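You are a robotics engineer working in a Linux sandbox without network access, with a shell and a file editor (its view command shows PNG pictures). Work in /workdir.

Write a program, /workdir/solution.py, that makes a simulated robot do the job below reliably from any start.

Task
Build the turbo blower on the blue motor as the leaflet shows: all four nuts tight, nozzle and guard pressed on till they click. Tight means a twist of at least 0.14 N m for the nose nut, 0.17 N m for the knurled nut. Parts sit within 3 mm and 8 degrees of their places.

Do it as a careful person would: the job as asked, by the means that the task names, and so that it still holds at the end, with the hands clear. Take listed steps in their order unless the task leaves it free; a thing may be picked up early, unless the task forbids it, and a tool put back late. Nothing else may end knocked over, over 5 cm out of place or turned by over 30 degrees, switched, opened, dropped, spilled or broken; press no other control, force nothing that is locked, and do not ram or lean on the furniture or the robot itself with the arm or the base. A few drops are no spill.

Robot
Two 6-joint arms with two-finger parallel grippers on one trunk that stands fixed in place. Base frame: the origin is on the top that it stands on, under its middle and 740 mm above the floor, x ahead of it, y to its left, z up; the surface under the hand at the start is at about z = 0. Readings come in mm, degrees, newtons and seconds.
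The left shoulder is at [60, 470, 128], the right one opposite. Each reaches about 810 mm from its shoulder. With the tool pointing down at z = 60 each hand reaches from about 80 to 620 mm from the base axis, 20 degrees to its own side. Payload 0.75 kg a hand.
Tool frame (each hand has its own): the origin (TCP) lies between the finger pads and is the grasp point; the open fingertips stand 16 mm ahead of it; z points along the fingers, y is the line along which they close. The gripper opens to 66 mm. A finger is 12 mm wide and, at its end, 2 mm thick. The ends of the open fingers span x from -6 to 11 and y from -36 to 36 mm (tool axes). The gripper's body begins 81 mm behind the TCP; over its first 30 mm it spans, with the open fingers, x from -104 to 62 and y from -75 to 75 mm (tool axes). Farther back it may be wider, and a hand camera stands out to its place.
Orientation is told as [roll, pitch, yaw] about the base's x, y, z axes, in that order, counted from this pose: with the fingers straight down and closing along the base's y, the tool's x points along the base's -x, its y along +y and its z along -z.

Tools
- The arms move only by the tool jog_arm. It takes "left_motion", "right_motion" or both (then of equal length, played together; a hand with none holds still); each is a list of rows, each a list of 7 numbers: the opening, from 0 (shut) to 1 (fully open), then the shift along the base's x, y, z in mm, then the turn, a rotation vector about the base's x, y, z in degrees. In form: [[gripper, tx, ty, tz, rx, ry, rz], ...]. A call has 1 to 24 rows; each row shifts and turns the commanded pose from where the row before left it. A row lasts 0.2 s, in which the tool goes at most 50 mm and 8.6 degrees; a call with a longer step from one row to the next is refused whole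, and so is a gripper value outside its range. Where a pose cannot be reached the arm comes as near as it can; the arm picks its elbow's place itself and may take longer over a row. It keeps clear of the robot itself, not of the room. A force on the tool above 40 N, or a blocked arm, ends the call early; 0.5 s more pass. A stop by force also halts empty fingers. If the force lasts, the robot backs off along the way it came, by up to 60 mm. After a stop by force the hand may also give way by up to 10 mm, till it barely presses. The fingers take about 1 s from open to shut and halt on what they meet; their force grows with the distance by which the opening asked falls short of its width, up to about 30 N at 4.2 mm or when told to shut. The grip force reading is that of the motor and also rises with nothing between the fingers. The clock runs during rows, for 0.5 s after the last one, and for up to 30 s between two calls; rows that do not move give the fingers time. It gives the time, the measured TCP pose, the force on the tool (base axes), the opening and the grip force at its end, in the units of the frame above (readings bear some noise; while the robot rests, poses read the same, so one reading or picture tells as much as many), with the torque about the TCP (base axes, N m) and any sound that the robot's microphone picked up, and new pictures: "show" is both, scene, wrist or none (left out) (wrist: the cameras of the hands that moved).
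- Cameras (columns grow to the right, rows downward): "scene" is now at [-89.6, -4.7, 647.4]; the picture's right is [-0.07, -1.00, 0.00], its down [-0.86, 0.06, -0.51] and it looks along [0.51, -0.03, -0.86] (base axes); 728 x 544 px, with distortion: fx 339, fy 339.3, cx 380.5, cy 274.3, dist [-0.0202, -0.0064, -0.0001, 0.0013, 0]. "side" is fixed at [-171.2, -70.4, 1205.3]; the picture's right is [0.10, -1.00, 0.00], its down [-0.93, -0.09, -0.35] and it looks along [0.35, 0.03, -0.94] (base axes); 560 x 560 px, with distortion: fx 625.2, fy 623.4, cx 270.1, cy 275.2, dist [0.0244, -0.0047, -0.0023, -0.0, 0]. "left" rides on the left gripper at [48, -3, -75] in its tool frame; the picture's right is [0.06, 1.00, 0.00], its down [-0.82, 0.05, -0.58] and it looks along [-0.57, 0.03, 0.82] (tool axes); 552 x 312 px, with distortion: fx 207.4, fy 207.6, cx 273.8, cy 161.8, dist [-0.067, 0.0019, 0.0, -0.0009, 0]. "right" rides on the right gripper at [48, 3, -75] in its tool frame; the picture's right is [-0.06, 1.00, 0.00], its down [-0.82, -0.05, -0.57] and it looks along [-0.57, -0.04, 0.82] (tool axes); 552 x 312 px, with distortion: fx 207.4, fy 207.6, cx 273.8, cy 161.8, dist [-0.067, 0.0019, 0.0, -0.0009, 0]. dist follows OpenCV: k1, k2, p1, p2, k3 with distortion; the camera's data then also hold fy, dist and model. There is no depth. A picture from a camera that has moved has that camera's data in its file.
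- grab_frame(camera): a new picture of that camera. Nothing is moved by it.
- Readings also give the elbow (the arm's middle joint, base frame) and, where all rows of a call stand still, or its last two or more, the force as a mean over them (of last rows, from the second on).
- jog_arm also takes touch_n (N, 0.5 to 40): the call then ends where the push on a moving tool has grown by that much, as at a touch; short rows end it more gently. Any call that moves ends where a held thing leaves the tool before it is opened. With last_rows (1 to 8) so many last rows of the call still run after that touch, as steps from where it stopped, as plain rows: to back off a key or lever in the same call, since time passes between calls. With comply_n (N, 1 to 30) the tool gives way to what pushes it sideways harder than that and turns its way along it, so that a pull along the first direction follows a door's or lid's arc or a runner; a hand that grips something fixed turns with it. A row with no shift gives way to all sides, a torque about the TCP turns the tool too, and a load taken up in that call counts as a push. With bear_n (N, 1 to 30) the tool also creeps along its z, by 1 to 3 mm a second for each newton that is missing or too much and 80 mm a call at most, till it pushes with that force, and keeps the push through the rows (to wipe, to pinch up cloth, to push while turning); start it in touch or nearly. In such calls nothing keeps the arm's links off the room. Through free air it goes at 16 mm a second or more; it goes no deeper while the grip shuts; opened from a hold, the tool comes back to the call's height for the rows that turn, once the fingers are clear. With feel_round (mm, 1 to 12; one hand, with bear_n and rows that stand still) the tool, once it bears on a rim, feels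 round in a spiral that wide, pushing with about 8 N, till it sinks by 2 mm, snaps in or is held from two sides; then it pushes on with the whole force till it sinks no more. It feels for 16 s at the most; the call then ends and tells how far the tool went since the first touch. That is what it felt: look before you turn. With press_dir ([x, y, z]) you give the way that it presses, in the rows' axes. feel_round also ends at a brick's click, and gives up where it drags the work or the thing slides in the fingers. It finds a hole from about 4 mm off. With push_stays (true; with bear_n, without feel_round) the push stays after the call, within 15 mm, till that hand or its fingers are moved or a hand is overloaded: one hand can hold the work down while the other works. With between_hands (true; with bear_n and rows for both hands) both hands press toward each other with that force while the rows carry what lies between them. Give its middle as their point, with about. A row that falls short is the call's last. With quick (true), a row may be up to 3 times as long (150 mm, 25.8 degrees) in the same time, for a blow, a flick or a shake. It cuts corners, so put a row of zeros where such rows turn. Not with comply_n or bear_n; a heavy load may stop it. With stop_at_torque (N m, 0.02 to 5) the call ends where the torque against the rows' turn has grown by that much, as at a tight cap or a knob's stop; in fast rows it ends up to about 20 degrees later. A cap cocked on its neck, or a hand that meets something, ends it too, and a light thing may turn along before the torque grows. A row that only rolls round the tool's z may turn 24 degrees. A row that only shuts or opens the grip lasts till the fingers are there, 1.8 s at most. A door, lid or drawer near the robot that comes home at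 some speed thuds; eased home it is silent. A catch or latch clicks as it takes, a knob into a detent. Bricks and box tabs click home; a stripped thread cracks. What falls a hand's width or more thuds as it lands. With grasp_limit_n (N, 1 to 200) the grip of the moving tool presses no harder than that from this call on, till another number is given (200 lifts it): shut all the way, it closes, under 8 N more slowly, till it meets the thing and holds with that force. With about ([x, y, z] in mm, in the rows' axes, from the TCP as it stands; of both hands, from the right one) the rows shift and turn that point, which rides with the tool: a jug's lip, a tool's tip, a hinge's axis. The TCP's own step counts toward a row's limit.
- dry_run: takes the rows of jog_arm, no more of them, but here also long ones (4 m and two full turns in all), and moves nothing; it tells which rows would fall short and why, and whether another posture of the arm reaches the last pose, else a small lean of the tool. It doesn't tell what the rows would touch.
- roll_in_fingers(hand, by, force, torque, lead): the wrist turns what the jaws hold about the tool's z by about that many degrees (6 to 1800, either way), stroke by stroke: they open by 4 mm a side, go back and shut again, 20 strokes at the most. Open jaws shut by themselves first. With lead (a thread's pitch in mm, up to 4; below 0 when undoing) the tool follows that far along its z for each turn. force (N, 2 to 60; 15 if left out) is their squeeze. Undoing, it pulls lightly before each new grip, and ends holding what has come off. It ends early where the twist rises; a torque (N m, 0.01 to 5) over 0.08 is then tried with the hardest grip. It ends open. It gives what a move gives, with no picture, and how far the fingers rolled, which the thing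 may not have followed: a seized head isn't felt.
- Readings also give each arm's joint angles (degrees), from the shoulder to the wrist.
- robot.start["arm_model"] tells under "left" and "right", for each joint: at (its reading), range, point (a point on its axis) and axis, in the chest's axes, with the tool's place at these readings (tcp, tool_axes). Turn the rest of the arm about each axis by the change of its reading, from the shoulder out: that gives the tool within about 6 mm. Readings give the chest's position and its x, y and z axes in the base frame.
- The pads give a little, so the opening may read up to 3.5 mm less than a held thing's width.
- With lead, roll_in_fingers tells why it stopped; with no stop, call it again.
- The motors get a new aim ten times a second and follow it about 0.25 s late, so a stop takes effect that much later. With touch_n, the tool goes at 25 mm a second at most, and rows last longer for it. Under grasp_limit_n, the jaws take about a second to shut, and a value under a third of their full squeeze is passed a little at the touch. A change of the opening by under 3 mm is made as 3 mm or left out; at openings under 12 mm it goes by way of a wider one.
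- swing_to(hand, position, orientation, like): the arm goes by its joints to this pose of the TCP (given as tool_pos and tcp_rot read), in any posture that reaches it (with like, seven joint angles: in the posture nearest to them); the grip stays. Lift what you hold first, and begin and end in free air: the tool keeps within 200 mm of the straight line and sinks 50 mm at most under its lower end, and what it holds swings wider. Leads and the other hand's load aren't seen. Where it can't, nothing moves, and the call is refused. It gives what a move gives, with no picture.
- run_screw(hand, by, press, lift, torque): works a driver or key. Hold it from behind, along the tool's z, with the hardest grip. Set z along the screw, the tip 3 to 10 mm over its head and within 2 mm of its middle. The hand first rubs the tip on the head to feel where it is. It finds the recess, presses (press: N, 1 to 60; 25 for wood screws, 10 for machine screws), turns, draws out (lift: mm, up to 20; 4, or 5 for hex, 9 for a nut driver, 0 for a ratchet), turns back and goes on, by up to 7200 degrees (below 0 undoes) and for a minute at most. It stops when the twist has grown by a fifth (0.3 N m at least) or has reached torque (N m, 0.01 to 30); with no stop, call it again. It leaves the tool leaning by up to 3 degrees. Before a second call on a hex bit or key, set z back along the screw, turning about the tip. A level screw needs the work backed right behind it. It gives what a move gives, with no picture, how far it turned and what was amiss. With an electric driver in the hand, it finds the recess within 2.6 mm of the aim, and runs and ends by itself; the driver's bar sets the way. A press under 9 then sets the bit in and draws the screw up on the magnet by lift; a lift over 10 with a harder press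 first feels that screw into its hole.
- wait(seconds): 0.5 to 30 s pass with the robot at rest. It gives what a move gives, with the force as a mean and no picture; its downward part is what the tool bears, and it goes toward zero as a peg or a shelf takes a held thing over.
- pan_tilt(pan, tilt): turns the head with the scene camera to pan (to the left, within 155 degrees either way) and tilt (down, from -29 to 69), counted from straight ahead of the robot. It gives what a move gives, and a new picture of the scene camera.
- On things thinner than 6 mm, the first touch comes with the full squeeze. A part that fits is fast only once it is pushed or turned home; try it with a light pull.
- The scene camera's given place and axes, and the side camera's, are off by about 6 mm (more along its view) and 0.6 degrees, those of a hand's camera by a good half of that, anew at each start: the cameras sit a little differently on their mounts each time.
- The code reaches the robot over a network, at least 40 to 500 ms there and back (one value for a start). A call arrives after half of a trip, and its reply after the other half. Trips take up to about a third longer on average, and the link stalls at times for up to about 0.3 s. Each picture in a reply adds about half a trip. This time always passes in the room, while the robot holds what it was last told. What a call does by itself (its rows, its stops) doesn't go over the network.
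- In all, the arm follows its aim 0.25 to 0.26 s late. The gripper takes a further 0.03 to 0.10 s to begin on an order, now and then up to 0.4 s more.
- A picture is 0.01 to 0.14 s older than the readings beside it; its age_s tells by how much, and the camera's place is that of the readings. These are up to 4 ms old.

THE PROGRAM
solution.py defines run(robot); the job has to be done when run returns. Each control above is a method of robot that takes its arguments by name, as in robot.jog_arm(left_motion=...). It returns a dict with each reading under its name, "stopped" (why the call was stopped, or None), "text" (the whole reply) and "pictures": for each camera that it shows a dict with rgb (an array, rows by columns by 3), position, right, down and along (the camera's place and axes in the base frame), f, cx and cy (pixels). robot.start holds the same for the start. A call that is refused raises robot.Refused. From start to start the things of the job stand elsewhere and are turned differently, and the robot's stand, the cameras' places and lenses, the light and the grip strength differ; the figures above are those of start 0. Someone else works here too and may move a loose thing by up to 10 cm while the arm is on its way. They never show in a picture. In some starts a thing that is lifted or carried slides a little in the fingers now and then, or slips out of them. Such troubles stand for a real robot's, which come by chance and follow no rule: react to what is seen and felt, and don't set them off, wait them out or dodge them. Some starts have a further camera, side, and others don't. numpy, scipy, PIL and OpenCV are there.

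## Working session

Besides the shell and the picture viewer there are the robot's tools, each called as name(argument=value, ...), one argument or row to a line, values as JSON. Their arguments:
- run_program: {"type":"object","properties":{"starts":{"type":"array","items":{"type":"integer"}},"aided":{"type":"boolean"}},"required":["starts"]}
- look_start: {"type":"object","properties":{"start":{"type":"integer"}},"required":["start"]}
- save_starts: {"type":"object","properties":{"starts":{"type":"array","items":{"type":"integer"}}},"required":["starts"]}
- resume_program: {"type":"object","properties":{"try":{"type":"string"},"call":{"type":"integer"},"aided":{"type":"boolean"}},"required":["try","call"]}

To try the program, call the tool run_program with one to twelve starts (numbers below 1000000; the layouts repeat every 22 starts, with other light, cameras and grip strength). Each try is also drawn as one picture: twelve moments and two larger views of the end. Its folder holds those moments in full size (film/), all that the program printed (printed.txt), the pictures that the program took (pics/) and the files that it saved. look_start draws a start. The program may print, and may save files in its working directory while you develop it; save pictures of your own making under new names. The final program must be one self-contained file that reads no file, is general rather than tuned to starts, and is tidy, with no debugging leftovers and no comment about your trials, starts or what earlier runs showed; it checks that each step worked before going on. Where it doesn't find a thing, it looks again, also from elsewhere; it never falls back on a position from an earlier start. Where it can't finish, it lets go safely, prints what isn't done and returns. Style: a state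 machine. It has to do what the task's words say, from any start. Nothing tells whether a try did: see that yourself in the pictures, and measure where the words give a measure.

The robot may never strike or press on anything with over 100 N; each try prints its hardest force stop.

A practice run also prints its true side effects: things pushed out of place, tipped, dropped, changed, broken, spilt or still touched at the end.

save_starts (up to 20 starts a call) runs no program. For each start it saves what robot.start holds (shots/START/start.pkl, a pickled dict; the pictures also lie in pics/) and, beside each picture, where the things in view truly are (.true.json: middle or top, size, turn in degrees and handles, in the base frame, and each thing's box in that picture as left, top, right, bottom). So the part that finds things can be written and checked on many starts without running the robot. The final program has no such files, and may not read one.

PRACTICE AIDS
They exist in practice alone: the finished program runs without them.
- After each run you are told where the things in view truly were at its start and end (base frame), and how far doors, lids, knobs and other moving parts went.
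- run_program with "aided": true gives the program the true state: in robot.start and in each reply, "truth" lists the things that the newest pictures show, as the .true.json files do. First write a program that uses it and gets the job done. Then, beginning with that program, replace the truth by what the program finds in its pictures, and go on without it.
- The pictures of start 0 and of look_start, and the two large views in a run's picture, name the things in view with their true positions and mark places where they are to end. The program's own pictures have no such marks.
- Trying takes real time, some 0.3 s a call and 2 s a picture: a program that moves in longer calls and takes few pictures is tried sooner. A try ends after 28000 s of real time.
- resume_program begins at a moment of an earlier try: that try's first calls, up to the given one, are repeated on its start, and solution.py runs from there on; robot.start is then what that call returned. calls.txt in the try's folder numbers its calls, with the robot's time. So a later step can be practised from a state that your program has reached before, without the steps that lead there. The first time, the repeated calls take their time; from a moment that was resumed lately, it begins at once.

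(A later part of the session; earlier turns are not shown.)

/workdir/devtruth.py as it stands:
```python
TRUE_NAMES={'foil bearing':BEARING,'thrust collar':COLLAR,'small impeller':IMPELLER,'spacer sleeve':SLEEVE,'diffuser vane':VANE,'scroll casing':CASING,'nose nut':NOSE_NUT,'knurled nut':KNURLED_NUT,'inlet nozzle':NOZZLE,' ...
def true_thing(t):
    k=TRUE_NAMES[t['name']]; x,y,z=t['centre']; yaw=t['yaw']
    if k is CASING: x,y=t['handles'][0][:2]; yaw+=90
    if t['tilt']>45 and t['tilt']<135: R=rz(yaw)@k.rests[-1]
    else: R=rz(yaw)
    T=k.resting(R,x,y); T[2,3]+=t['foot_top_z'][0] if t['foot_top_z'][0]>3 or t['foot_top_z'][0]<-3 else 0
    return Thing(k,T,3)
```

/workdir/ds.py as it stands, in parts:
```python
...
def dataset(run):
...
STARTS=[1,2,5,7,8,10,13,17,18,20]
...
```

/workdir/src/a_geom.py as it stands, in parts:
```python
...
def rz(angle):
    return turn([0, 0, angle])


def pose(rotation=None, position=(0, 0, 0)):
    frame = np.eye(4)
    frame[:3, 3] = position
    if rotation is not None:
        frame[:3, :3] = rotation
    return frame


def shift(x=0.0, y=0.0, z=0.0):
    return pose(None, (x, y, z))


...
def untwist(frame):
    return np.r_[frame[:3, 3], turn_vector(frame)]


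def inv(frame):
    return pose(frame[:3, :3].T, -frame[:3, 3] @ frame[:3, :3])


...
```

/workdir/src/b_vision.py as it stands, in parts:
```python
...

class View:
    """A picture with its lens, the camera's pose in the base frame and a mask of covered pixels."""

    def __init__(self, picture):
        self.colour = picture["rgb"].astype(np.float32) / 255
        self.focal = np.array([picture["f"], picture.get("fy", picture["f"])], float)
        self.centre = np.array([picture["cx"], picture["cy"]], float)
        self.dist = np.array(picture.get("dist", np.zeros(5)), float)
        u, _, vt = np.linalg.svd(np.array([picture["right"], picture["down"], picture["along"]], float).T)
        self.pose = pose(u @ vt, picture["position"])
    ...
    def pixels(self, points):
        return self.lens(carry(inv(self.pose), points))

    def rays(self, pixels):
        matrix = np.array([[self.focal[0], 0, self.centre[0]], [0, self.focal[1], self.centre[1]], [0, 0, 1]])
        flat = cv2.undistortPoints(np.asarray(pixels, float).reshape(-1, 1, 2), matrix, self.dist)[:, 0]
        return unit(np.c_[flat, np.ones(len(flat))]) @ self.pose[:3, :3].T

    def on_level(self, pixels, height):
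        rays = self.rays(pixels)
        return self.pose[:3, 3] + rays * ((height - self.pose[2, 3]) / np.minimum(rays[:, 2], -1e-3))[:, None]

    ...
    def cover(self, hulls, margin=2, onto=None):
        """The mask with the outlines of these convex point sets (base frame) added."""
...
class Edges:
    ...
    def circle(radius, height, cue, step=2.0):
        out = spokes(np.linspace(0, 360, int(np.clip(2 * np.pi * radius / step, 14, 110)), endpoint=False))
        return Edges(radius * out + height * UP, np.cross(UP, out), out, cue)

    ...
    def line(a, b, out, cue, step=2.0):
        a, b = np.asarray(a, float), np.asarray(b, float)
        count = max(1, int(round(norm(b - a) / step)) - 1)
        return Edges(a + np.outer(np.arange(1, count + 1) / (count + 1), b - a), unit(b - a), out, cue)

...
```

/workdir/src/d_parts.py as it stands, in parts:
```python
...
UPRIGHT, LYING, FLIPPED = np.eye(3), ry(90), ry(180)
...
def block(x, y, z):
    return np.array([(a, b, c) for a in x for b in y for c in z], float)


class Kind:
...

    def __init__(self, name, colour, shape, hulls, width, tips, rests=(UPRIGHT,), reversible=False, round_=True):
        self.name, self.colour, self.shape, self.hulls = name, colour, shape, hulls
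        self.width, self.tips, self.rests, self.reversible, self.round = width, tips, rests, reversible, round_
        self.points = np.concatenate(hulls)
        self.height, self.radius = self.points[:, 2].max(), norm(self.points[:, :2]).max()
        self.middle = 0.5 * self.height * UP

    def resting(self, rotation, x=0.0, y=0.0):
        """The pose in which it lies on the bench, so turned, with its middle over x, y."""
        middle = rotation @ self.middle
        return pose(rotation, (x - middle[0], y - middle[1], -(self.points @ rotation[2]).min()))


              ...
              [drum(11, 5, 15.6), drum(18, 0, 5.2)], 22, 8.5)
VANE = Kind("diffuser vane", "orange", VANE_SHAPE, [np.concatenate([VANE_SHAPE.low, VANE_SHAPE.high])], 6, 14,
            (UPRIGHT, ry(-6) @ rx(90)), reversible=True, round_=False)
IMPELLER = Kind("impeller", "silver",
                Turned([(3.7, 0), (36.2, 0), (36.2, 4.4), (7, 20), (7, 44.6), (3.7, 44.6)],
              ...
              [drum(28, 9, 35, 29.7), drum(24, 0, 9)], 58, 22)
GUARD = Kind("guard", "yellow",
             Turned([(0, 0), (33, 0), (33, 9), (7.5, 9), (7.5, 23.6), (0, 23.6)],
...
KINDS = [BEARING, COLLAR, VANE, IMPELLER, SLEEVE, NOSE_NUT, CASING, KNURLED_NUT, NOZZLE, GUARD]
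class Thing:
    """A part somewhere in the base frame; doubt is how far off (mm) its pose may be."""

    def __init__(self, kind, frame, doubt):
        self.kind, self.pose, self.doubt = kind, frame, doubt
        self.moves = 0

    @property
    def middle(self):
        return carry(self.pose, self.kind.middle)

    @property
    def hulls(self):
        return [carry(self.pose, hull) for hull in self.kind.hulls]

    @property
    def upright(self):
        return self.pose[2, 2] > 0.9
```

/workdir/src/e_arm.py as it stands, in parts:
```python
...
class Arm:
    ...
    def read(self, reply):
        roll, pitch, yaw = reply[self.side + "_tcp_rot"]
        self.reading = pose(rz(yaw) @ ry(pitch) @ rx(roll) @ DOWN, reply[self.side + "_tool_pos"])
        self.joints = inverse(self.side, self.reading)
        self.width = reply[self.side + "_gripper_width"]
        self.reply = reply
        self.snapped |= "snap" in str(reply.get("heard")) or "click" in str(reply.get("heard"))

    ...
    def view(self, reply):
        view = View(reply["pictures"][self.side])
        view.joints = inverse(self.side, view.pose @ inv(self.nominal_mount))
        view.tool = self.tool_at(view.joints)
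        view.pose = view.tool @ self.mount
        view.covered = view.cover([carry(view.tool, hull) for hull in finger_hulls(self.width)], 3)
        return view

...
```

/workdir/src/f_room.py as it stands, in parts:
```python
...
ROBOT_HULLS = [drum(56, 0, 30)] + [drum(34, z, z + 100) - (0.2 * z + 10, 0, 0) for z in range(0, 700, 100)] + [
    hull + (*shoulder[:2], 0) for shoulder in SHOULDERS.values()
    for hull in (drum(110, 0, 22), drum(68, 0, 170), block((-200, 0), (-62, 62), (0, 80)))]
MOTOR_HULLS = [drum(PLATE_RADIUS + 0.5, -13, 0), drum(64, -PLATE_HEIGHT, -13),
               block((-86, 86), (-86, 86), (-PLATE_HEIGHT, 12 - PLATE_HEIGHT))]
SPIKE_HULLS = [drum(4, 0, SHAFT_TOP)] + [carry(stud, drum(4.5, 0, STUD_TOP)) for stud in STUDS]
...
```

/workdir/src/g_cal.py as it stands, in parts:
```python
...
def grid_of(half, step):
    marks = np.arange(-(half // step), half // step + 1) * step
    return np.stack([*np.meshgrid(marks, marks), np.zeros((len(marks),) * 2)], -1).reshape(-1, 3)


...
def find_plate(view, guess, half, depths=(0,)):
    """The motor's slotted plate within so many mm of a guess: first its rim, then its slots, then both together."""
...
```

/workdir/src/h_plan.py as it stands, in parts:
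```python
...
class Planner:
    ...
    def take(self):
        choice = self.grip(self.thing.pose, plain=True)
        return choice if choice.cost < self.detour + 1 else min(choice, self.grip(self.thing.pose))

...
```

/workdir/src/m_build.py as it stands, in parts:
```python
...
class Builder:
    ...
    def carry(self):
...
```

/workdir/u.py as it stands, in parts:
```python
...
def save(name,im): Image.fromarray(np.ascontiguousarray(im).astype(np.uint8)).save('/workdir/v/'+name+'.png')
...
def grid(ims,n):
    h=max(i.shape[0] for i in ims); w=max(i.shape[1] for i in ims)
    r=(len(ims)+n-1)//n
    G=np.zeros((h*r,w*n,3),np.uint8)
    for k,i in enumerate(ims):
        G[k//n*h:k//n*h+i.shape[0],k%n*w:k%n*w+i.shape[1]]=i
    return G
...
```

```bash
cd /workdir && cat > col2.py <<'EOF'
from ds import *
import collections
def feats(v):
    c=cv2.GaussianBlur(v.colour,(0,0),.6); g=(c[...,1]>1.1*c[...,0])&(c[...,1]>c[...,2])&(c[...,1]>.15)
    t=np.median(c[g],0); lg=np.log((c+.03)/(t+.03)); return lg[...,0]-lg[...,1],lg[...,2]-lg[...,1],lg[...,1],t
if __name__=='__main__':
    col={'foil bearing':(255,255,0),'knurled nut':(255,200,120),'diffuser vane':(255,100,0),'nose nut':(255,0,255),'thrust collar':(80,80,255),'small impeller':(255,255,255),'spacer sleeve':(0,255,255),'scroll casing':(160,160,160)}
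    A=np.zeros((600,800,3),np.uint8); B=A.copy(); tiles=collections.defaultdict(list); rng=np.random.default_rng(0)
    for s in STARTS:
        V,cal=dataset('23_%d'%s); ts=[]
        for v in V:
            u,w,l,t=feats(v); ts.append(t)
            if not v.close: continue
            k=[k for k in KINDS if k.name==v.close['kind']][0]; th=Thing(k,v.close['pose'],0); name=[n for n,x in TRUE_NAMES.items() if x is k][0]
            m=cv2.erode(v.cover(th.hulls,0,onto=0*v.covered),np.ones((5,5),np.uint8))&~v.covered
            ys,xs=np.nonzero(m)
            if len(xs)<10: continue
            p=v.pixels(th.middle); r=int(max(np.ptp(xs),np.ptp(ys))*.6+8)
            tiles[name].append(cv2.resize(cv2.getRectSubPix((v.colour*255).astype(np.uint8),(2*r,2*r),tuple(p)),(130,130),interpolation=cv2.INTER_CUBIC))
            for i in rng.integers(len(xs),size=30 if 'vane' in name else 150):
                y,x=ys[i],xs[i]
                cv2.circle(A,(int(100+u[y,x]*280),int(200-w[y,x]*280)),0,col[name]); cv2.circle(B,(int(100+u[y,x]*280),int(200-l[y,x]*200)),0,col[name])
        print(s,np.round(np.array(ts)[[0,1,5,12,18,25,30]]*255).astype(int).tolist())
    for M in(A,B):
        for k in range(0,10): cv2.line(M,(100+int(k*.25*280),0),(100+int(k*.25*280),8),(255,255,255))
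        for k in range(-2,7): cv2.line(M,(0,200+int(k*.25*(280 if M is A else 200))),(8,200+int(k*.25*(280 if M is A else 200))),(255,255,255))
    rows=[np.hstack((tiles[k][::max(1,len(tiles[k])//12)]+[np.zeros((130,130,3),np.uint8)]*12)[:12]) for k in('foil bearing','knurled nut','spacer sleeve','thrust collar','small impeller','nose nut','diffuser vane')]
    save('a',np.vstack([np.hstack([A,B])[:,:1560]]+rows))
EOF
python col2.py
```

```text
1 [[106, 150, 136], [147, 184, 159], [138, 170, 147], [117, 158, 144], [115, 159, 143], [130, 173, 157], [158, 195, 168]]
2 [[115, 144, 125], [137, 178, 159], [134, 176, 158], [108, 141, 124], [120, 153, 136], [104, 136, 121], [110, 147, 130]]
5 [[123, 161, 148], [132, 166, 148], [109, 139, 125], [114, 150, 138], [105, 141, 127], [115, 153, 139], [107, 137, 122]]
7 [[104, 140, 125], [141, 180, 159], [127, 163, 145], [106, 137, 119], [108, 140, 120], [119, 154, 136], [137, 178, 157]]
8 [[126, 159, 131], [126, 162, 136], [133, 172, 144], [142, 176, 144], [146, 180, 148], [150, 186, 153], [144, 178, 145]]
10 [[122, 153, 127], [140, 181, 153], [112, 147, 122], [133, 168, 143], [104, 134, 110], [121, 153, 129], [109, 139, 115]]
13 [[139, 182, 164], [128, 170, 154], [128, 172, 155], [117, 153, 137], [117, 155, 138], [110, 144, 129], [108, 148, 132]]
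17 [[113, 151, 130], [121, 166, 147], [102, 142, 125], [86, 124, 109], [72, 107, 94], [80, 116, 102], [105, 143, 124]]
18 [[107, 144, 119], [135, 168, 138], [118, 149, 122], [141, 176, 148], [119, 150, 123], [133, 168, 141], [102, 128, 103]]
20 [[111, 142, 125], [101, 137, 120], [98, 134, 118], [123, 173, 161], [143, 199, 186], [123, 166, 146], [115, 154, 135]]
```

View /workdir/v/a.png

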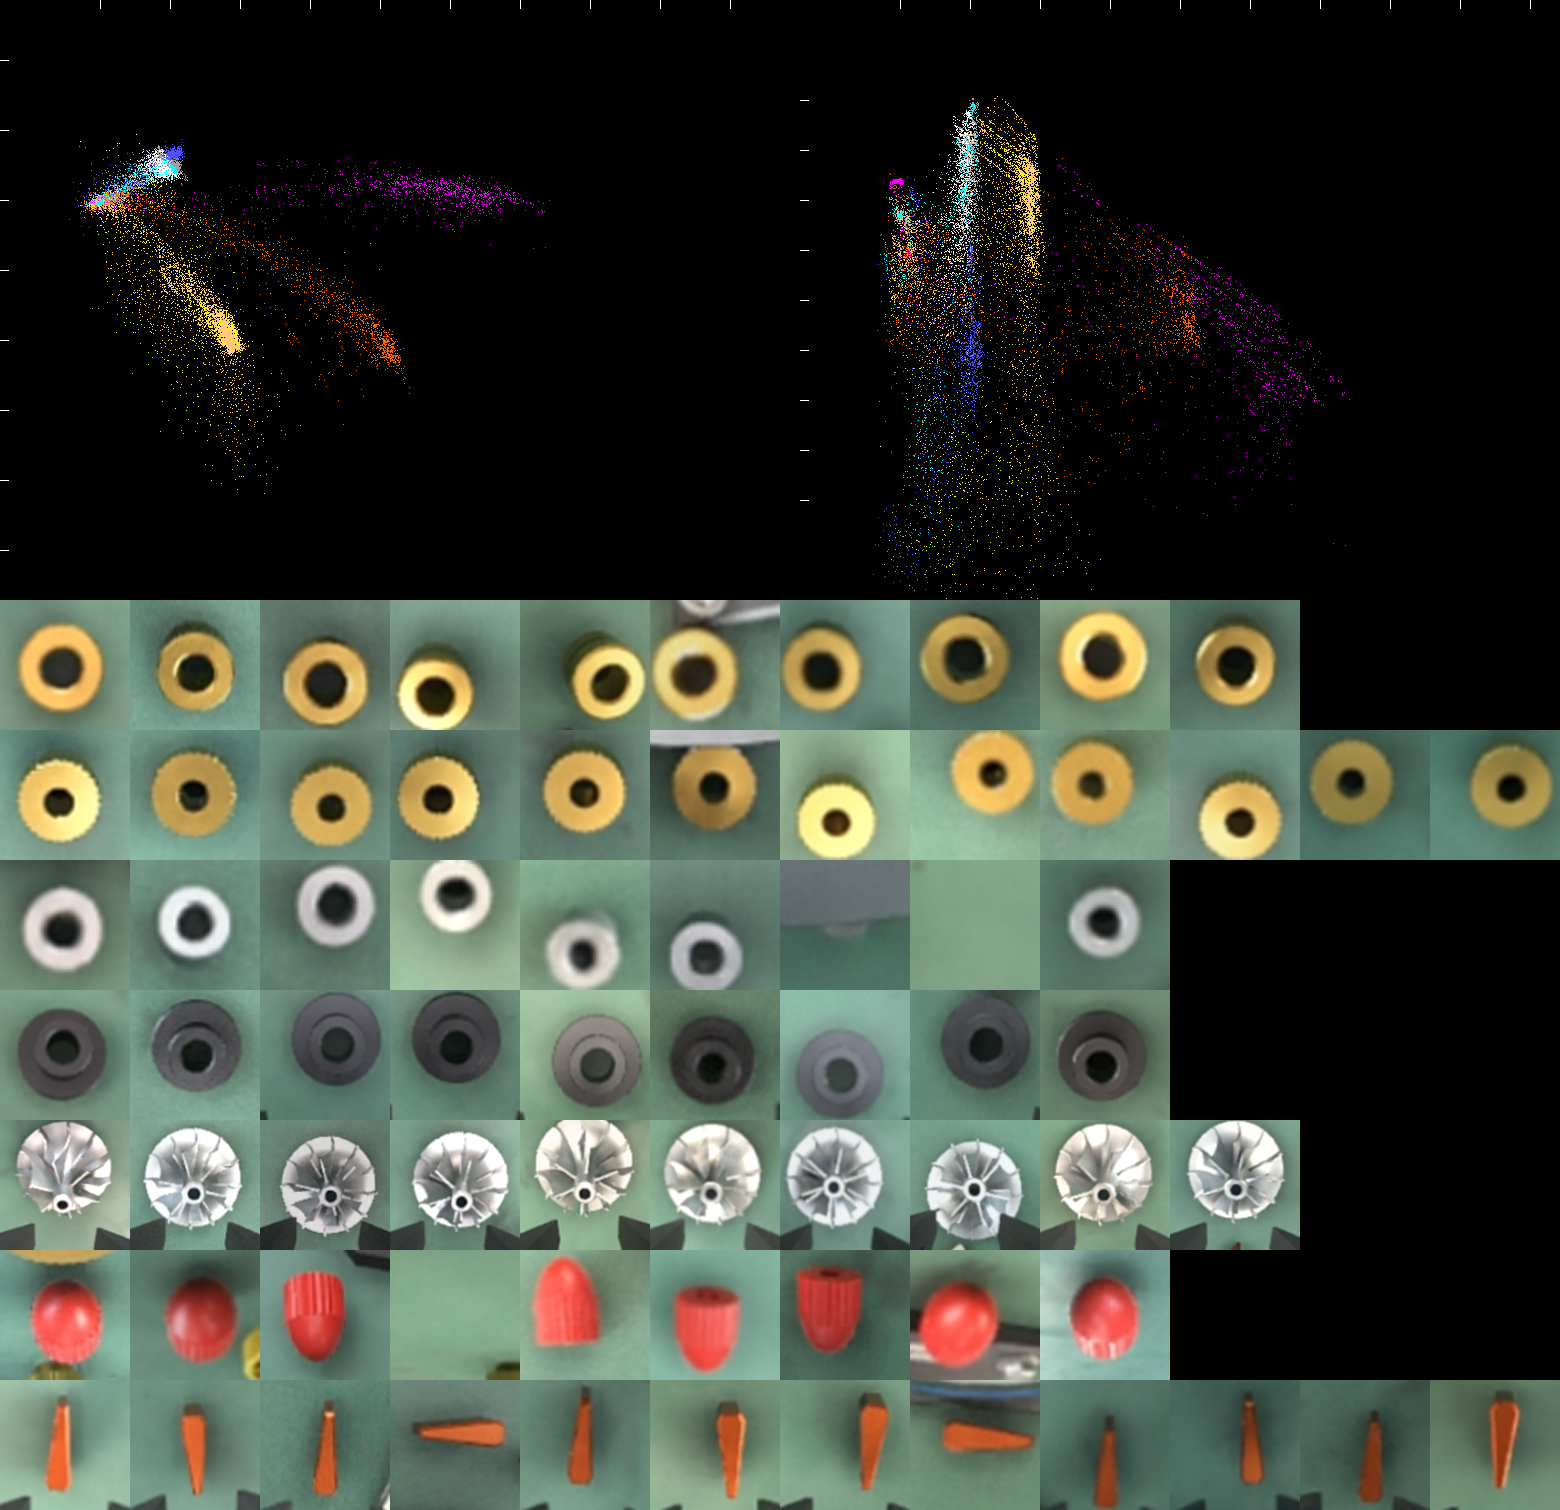

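```bash
cd /workdir && cat > src/b2_paint.py <<'EOF'
EOF
rm src/b2_paint.py
python - <<'EOF'
import re
p='/workdir/src/b_vision.py'; s=open(p).read()
s=s.replace('''class View:
    """A picture''','''class Paint(enum.IntEnum):
    BENCH, HIDDEN, SILVER, BLACK, RED, ORANGE, BRASS, YELLOW = range(8)


def paints(colour):
    """Each pixel's paint, told by how its hue and brightness differ from those of the green bench."""
    colour = cv2.GaussianBlur(colour, (0, 0), 0.6)
    r, g, b = np.moveaxis(colour, -1, 0)
    green = (g > 1.12 * r) & (g > 1.02 * b) & (g > 0.2)
    bench = np.median(colour[green], 0) if green.sum() > 400 else np.array([0.47, 0.61, 0.53])
    r, light, b = np.moveaxis(np.log((colour + 0.03) / (bench + 0.03)), -1, 0)
    strength, hue = np.hypot(r - light, b - light), np.degrees(np.arctan2(b - light, r - light))
    coloured = (strength > 0.24) & (hue < 11) & (hue > -110)
    neutral = (strength > 0.16) & (hue >= 5) & (hue < 100)
    return np.select([coloured & (hue > -8) & (strength > 0.4), coloured & (hue <= -8) & (hue > -36) & (strength > 0.3),
                      coloured & (hue < -55) & (strength > 0.65) & (light > -0.5), coloured & (hue <= -36),
                      neutral & (light > -0.2), neutral | (light < -0.85)],
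                     [Paint.RED, Paint.ORANGE, Paint.YELLOW, Paint.BRASS, Paint.SILVER, Paint.BLACK],
                     Paint.BENCH).astype(np.uint8)


class View:
    """A picture''')
open(p,'w').write(s)
EOF
cat > t.py <<'EOF'
from ds import *
PAL=np.array([(40,110,60),(0,0,160),(255,255,255),(0,0,0),(255,0,0),(255,140,0),(170,150,40),(255,255,0)],np.uint8)
ims=[]
for s,i in((7,0),(20,0)):
    V,cal=dataset('23_%d'%s); v=V[i]; ims+=[(v.colour*255).astype(np.uint8)[20:500],PAL[paints(v.colour)][20:500]]
A=grid(ims,2); ims=[]
for s,i in((7,4),(20,25),(17,14),(10,28)):
    V,cal=dataset('23_%d'%s); v=V[i]; ims+=[(v.colour*255).astype(np.uint8),PAL[paints(v.colour)]]
save('a',A); save('b',grid(ims,2))
EOF
python t.py
```

```text
(no output)
```

View /workdir/v/a.png

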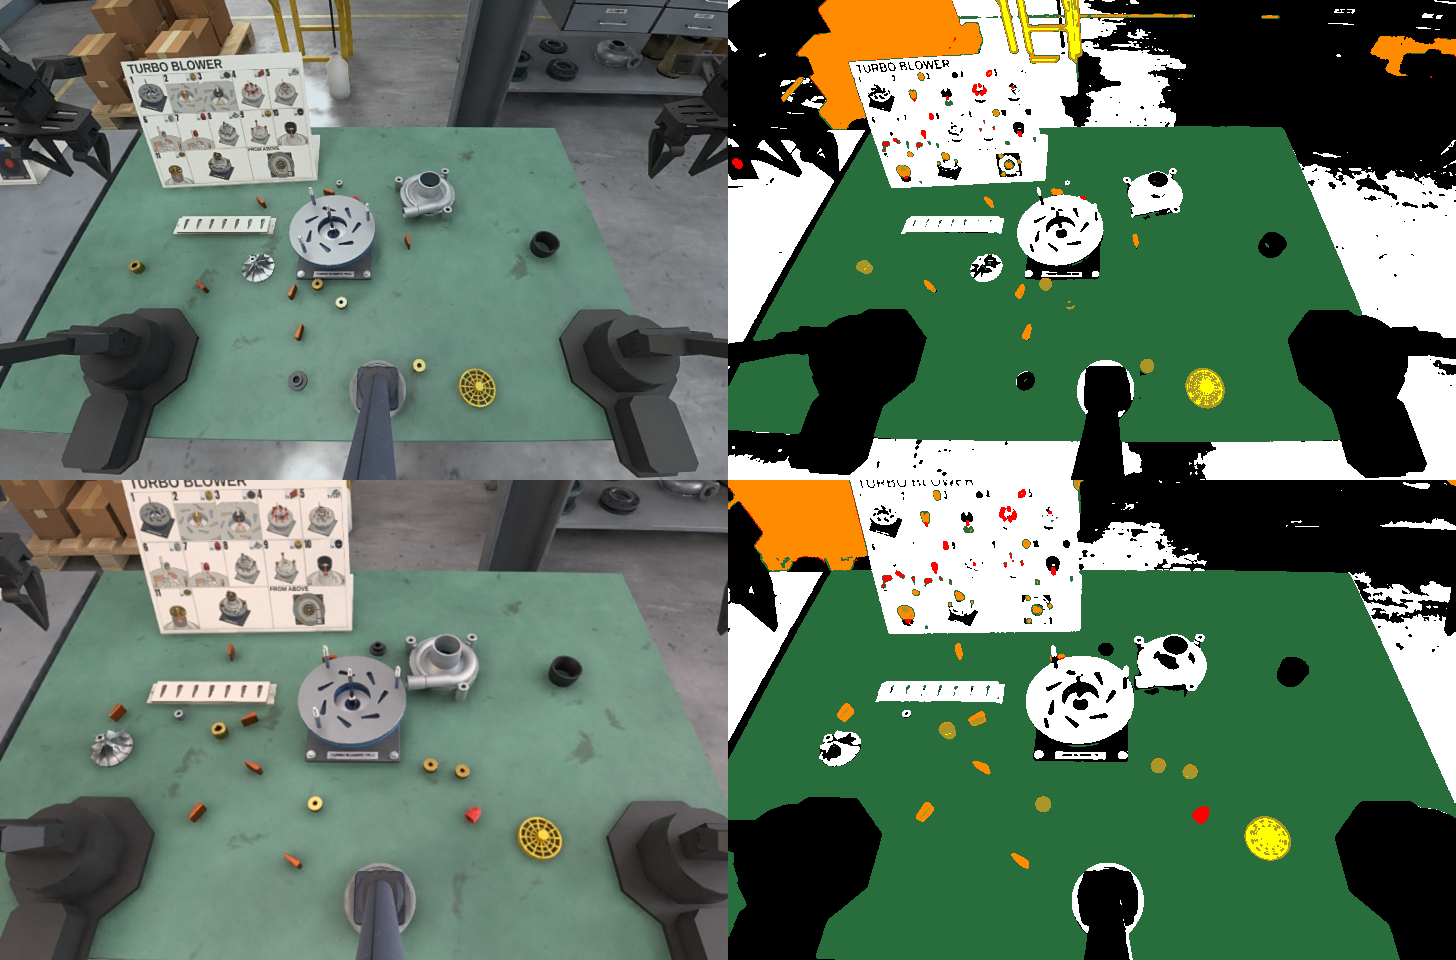

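View /workdir/v/b.png

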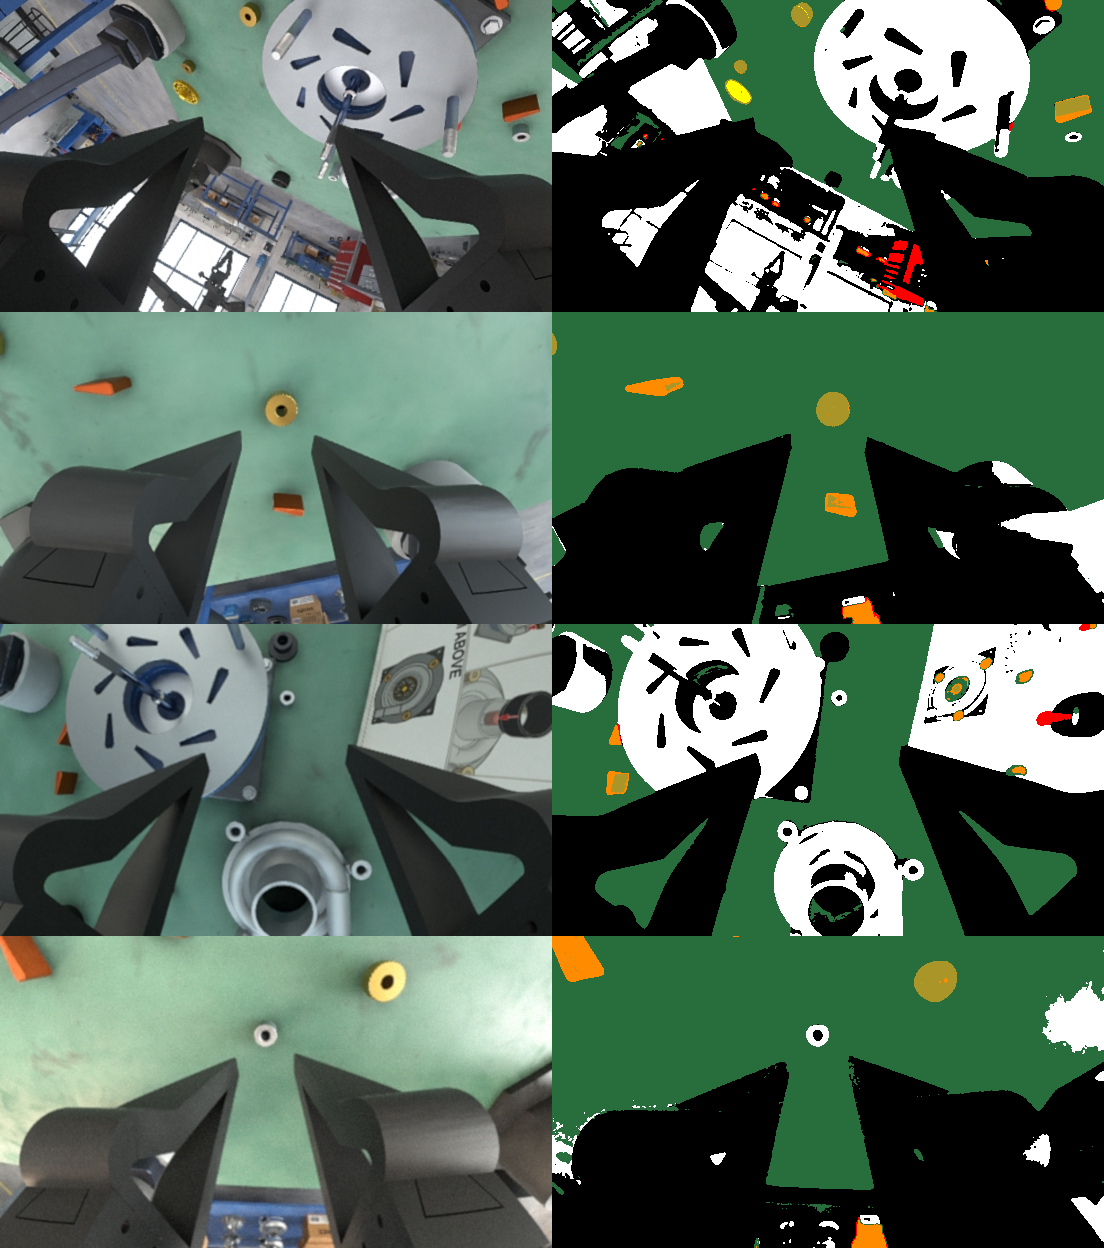

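```bash
cd /workdir && python - <<'EOF'
import re
p='/workdir/src/b_vision.py'; s=open(p).read()
a=s.index('    coloured = (strength > 0.24)'); b=s.index('class View:')
s=s[:a]+'''    warm = (strength > np.where(light > 0.25, 0.15, 0.24)) & (hue < 8) & (hue > -110)
    neutral = (strength > 0.16) & (hue >= 5) & (hue < 100)
    rules = {Paint.RED: (hue > -8) & (hue < 14) & (strength > 0.42),
             Paint.ORANGE: warm & (hue > np.where(light < -0.6, -54, -36)) & (light < 0.25),
             Paint.YELLOW: warm & (hue < -55) & (strength > 0.65) & (light > -0.5),
             Paint.BRASS: warm,
             Paint.SILVER: neutral & (light > -0.2),
             Paint.BLACK: neutral | (light < -0.85)}
    return np.select(list(rules.values()), list(rules), Paint.BENCH).astype(np.uint8)


'''+s[b:]
open(p,'w').write(s)
p='/workdir/src/d_parts.py'; s=open(p).read()
for a,b in(('"brass"','Paint.BRASS'),('"dark"','Paint.BLACK'),('"orange"','Paint.ORANGE'),('"silver"','Paint.SILVER'),('"red"','Paint.RED'),('"yellow"','Paint.YELLOW')): s=s.replace(a,b)
s=s.replace('name, colour, shape','name, paint, shape').replace('self.colour','self.paint')
s=s.replace('''    """A part somewhere in the base frame; doubt is how far off (mm) its pose may be."""

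    def __init__(self, kind, frame, doubt):
        self.kind, self.pose, self.doubt = kind, frame, doubt
        self.moves = 0
''','''    """A part somewhere in the base frame. clarity: how well it was seen there, in pixels a millimetre."""

    def __init__(self, kind, frame, clarity=0.0):
        self.kind, self.pose, self.clarity = kind, frame, clarity
        self.moves = 0
''')
open(p,'w').write(s)
EOF
cat > src/j_find.py <<'EOF'
# ---------------------------------------------------------------- finding the loose parts by their paint and outline

LIKENESS = {  # for a part of each paint, how much a pixel of each paint speaks for it
    Paint.SILVER: (-1, -0.12, 1, 0.5, -0.5, -0.5, -0.3, -0.5),
    Paint.BLACK: (-1, -0.12, -0.3, 1, -0.5, -0.5, -0.5, -0.5),
    Paint.RED: (-1, -0.12, -0.2, -0.2, 1, 0.3, -0.5, -0.5),
    Paint.ORANGE: (-1, -0.12, -0.3, 0, 0.3, 1, 0.3, -0.5),
    Paint.BRASS: (-1, -0.12, 0.1, 0.2, -0.5, 0, 1, 0.5),
    Paint.YELLOW: (-0.3, -0.12, -0.3, 0, -0.5, -0.3, 0.7, 1)}
BORDER = 4


def silhouette(view, kind, frame):
    """A part's mask in a picture, with a border, and the pixel at the mask's top left corner."""
    outlines = [view.pixels(carry(frame, hull)) for hull in kind.hulls]
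    corner = np.floor(np.concatenate(outlines).min(0)).astype(int) - BORDER
    size = np.ceil(np.concatenate(outlines).max(0)).astype(int) - corner + BORDER + 1
    mask = np.zeros(size[::-1], np.uint8)
    for outline in outlines:
        cv2.fillConvexPoly(mask, cv2.convexHull(np.rint(8 * (outline - corner)).astype(np.int32)), 1, shift=3)
    return mask, corner


def window(paint, corner, shape):
    """A piece of a picture's paints; what lies outside the picture is hidden."""
    return cv2.warpAffine(paint, np.array([[1.0, 0, -corner[0]], [0, 1, -corner[1]]]), tuple(map(int, shape[::-1])),
                          flags=cv2.INTER_NEAREST, borderValue=int(Paint.HIDDEN))


def best_cover(view, paint, kind, frame, reach):
    """Shift a part by up to so many pixels till it best covers its own paint: the score and the pose."""
    mask, corner = silhouette(view, kind, frame)
    evidence = np.float32(LIKENESS[kind.paint])[window(paint, corner - reach, np.add(mask.shape, 2 * reach))]
    sums = cv2.matchTemplate(evidence, mask.astype(np.float32), cv2.TM_CCORR)
    offset = np.argwhere(sums >= sums.max() - 0.01)
    offset = offset[len(offset) // 2][::-1] - reach
    middle = carry(frame, kind.middle)
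    return sums.max(), shift(*view.on_level(view.pixels(middle) + offset, middle[2])[0] - middle) @ frame


def best_part(view, paint, kinds, blob, level):
    """The kind and pose that best explain a blob of pixels."""
    centre, half = blob.mean(0), np.ptp(blob, axis=0).max() / 2
    guesses = []
    for kind in kinds:
        for rest in kind.rests:
            height = level + carry(kind.resting(rest), kind.middle)[2]
            spot = view.on_level(centre, height)[0]
            size = kind.radius * view.scale(spot)
            if len(blob) > 0.04 * size ** 2 and size < 260:
                for yaw in range(0, 360, 360 if kind.round and rest is UPRIGHT else 15):
                    frame = shift(z=level) @ kind.resting(rz(yaw) @ rest, *spot[:2])
                    score, frame = best_cover(view, paint, kind, frame, int(min(max(half - size, 0), 90) + 0.8 * size + 2))
                    guesses.append((score * (1 if rest is kind.rests[0] or kind is not VANE else 0.97), kind, frame))
    guesses = [(*best_cover(view, paint, kind, frame, 4), kind)
               for _, kind, frame in sorted(guesses, key=lambda guess: -guess[0])[:5]]
    return max(guesses, key=lambda guess: guess[0])[:0:-1] if guesses else None


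def sight_parts(view, paint, level=0.0, kinds=KINDS):
    """The parts that rest on a level, from a picture's paints in which all else that is known is hidden."""
    paint, blobs, things = paint.copy(), [], []
    for own in {kind.paint for kind in kinds}:
        count, labels, stats, centres = cv2.connectedComponentsWithStats((paint == own).astype(np.uint8))
        areas = stats[:, 4] / view.scale(view.on_level(centres, level + 10)) ** 2
        blobs += [(areas[i], own, np.argwhere(labels == i)[:, ::-1]) for i in range(1, count)
                  if stats[i, 4] > 5 and 35 < areas[i] < 60000]
    for _, own, blob in sorted(blobs, key=lambda entry: -entry[0]):
        whole = len(blob)
        while len(blob := blob[paint[blob[:, 1], blob[:, 0]] == own]) > max(5, 0.15 * whole):
            part = best_part(view, paint, [kind for kind in kinds if kind.paint is own], blob, level)
            if part is None:
                break
            kind, frame = part
            mask, corner = silhouette(view, kind, frame)
            piece = window(paint, corner, mask.shape)
            grown = [cv2.dilate(mask, np.ones((2 * by + 1,) * 2, np.uint8)) for by in (1, BORDER)]
            inside, around = piece[mask > 0], piece[grown[1] > grown[0]]
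            shown = np.mean(inside != Paint.HIDDEN)
            fill = np.mean(np.take(LIKENESS[own], inside) * (inside != Paint.HIDDEN)) / max(shown, 0.01)
            apart = np.sum(around == Paint.BENCH) / max(np.sum(around != Paint.HIDDEN), 1)
            if shown < 0.25 or fill < 0.45 or apart < 0.45 or np.mean(around == Paint.BENCH) < 0.15:
                break
            things.append(Thing(kind, frame, view.scale(carry(frame, kind.middle)) * shown ** 2))
            things[-1].stats = shown, fill, apart
            paint[view.cover(things[-1].hulls, 1, onto=0 * view.covered) > 0] = Paint.HIDDEN
    return things


def from_above(view, paint, step):
    """A picture's paints laid out on the bench, x growing with the rows and y with the columns; and those places."""
    x, y = np.meshgrid(np.arange(150, 720, step), np.arange(-300, 640, step), indexing="ij")
    places = np.stack([x, y, np.full(x.shape, 3.0)], -1)
    return cv2.remap(paint, view.pixels(places).astype(np.float32), None, cv2.INTER_NEAREST,
                     borderValue=int(Paint.HIDDEN)), places


def find_white(view, paint, length, depth, open_behind):
    """The pose of a white strip that lies roughly along y with the bench around it, or with none behind it."""
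    step, rim = 2.5, 16
    laid, places = from_above(view, paint, step)
    evidence = np.float32((-1, 0, 1, 0, 0, 0, 0, 0))[laid]
    local = grid_of(length / 2 + 2 * rim, step).reshape(*[int((length / 2 + 2 * rim) // step) * 2 + 1] * 2, 3).swapaxes(0, 1)
    local = local[np.abs(local[:, 0, 0]) < 0.3 * length]
    best = -np.inf, None
    for yaw in np.arange(-24, 24.1, 1.5):
        x, y, _ = np.moveaxis(local @ rz(yaw), -1, 0)
        inside = (np.abs(x) < depth / 2) & (np.abs(y) < length / 2)
        near = (x > -depth / 2 - rim) & (x < depth / 2 + rim * (not open_behind)) & (np.abs(y) < length / 2 + rim)
        sums = cv2.matchTemplate(np.pad(evidence, [(n // 2,) * 2 for n in x.shape]), np.float32(2 * inside - 1) * near, cv2.TM_CCORR)
        if sums.max() / near.sum() > best[0]:
            best = sums.max() / near.sum(), pose(rz(yaw), places[np.unravel_index(sums.argmax(), sums.shape)] * (1, 1, 0))
    return best
EOF
python - <<'EOF'
p='/workdir/src/b_vision.py'; s=open(p).read()
s=s.replace('''    def rays(self, pixels):''','''    def scale(self, points):
        """Pixels a millimetre at these points."""
        return self.focal[0] / np.maximum((points - self.pose[:3, 3]) @ self.pose[:3, 2], 1)

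    def rays(self, pixels):''')
open(p,'w').write(s)
EOF
cat > t.py <<'EOF'
from ds import *
import time
ims=[]
for s in STARTS:
    V,cal=dataset('23_%d'%s); v=V[0]
    f=find_plate(v,cal['motor'],24,(-10,0,10)); d=cal['motor'][:3,3]-f.pose[:3,3]; v.pose=shift(*d)@v.pose
    p=paints(v.colour); t=time.time()
    p[v.cover([carry(cal['motor'],h) for h in MOTOR_HULLS+SPIKE_HULLS]+ROBOT_HULLS,1)>0]=Paint.HIDDEN
    sl,L=find_white(v,p,420,30,True); L=L@shift(-15)
    board=carry(L,np.array([(x,y,z) for x,z in((0,0),(134,265),(193,0)) for y in(-210,210)]))
    p[v.cover([board],2)>0]=Paint.HIDDEN
    sr,R=find_white(v,p,250,50,False)
    print(s,d,'%.2f'%f.share,cal['motor'][:2,3],'leaflet %.2f'%sl,untwist(L)[[0,1,5]],'rack %.2f'%sr,untwist(R)[[0,1,5]],untwist(inv(cal['motor'])@R)[[0,1,5]],'%.1f'%(time.time()-t))
    im=(v.colour*255).astype(np.uint8); im=up(im,2)
    for h in [board,carry(R,block((-22.5,22.5),(-125,125),(0,10)))]+[carry(cal['motor'],h) for h in MOTOR_HULLS+SPIKE_HULLS]+ROBOT_HULLS[:2]+ROBOT_HULLS[8:]:
        cv2.polylines(im,[cv2.convexHull(np.rint(v.pixels(h)*2+.5).astype(np.int32))],True,(255,0,255),1)
    ims.append(im[60:860,100:900])
save('a',grid(ims[:4],2))
EOF
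python t.py
```

```text
1 [-2.7  2.  -7.6] 0.94 [321.1 -48.7] leaflet 0.89 [547.5 167.9  -1.5] rack 0.84 [395. 235.   0.] [ 73.8 283.7   0. ] 0.2
2 [  0.   -3.4 -12.9] 0.97 [270.9  50.3] leaflet 0.91 [502.5 294.6   1.5] rack 0.84 [337.5 335.    1.5] [ 66.9 284.6   1.4] 0.2
5 [-2.6  3.3 -3. ] 0.92 [325.7  -0.8] leaflet 0.85 [525.  179.2   3. ] rack 0.88 [395.  282.5   1.5] [ 68.5 283.5   1.7] 0.2
7 [ 2.5 -8.   1.2] 0.93 [322.6  96.8] leaflet 0.87 [525.  376.7   3. ] rack 0.86 [392.5 380.   -1.5] [ 65.  284.3  -0.5] 0.2
8 [  0.5  -9.9 -10.7] 0.94 [319.2 -56.5] leaflet 0.88 [530.  183.8   4.5] rack 0.89 [390.  230.   -1.5] [ 67.1 287.4  -0.8] 0.2
10 [-8.6 -3.8  1.1] 0.92 [ 314.6 -102.1] leaflet 0.90 [507.5 190.4  -1.5] rack 0.84 [385.  182.5  -1.5] [ 68.  285.2  -1. ] 0.2
13 [-5.2 -4.7  8.1] 0.95 [313.5   0.5] leaflet 0.89 [517.7 207.7   9. ] rack 0.90 [377.5 285.    1.5] [ 63.8 284.6   1.5] 0.2
17 [-11.1  -1.8  -0.4] 0.94 [263.9 -52.3] leaflet 0.88 [475.1 114.5  -7.5] rack 0.83 [340.  230.   -1.5] [ 75.1 282.6  -1.3] 0.2
18 [1.6 0.  2.9] 0.88 [324.4  49.5] leaflet 0.90 [542.5 243.3  -3. ] rack 0.86 [395.  332.5  -1.5] [ 71.4 282.8  -1.7] 0.2
20 [-2.   0.5 -5.7] 0.94 [320.4  50.3] leaflet 0.90 [552.5 274.6   1.5] rack 0.80 [392.5 335.    1.5] [ 71.4 284.9   1.6] 0.2
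```

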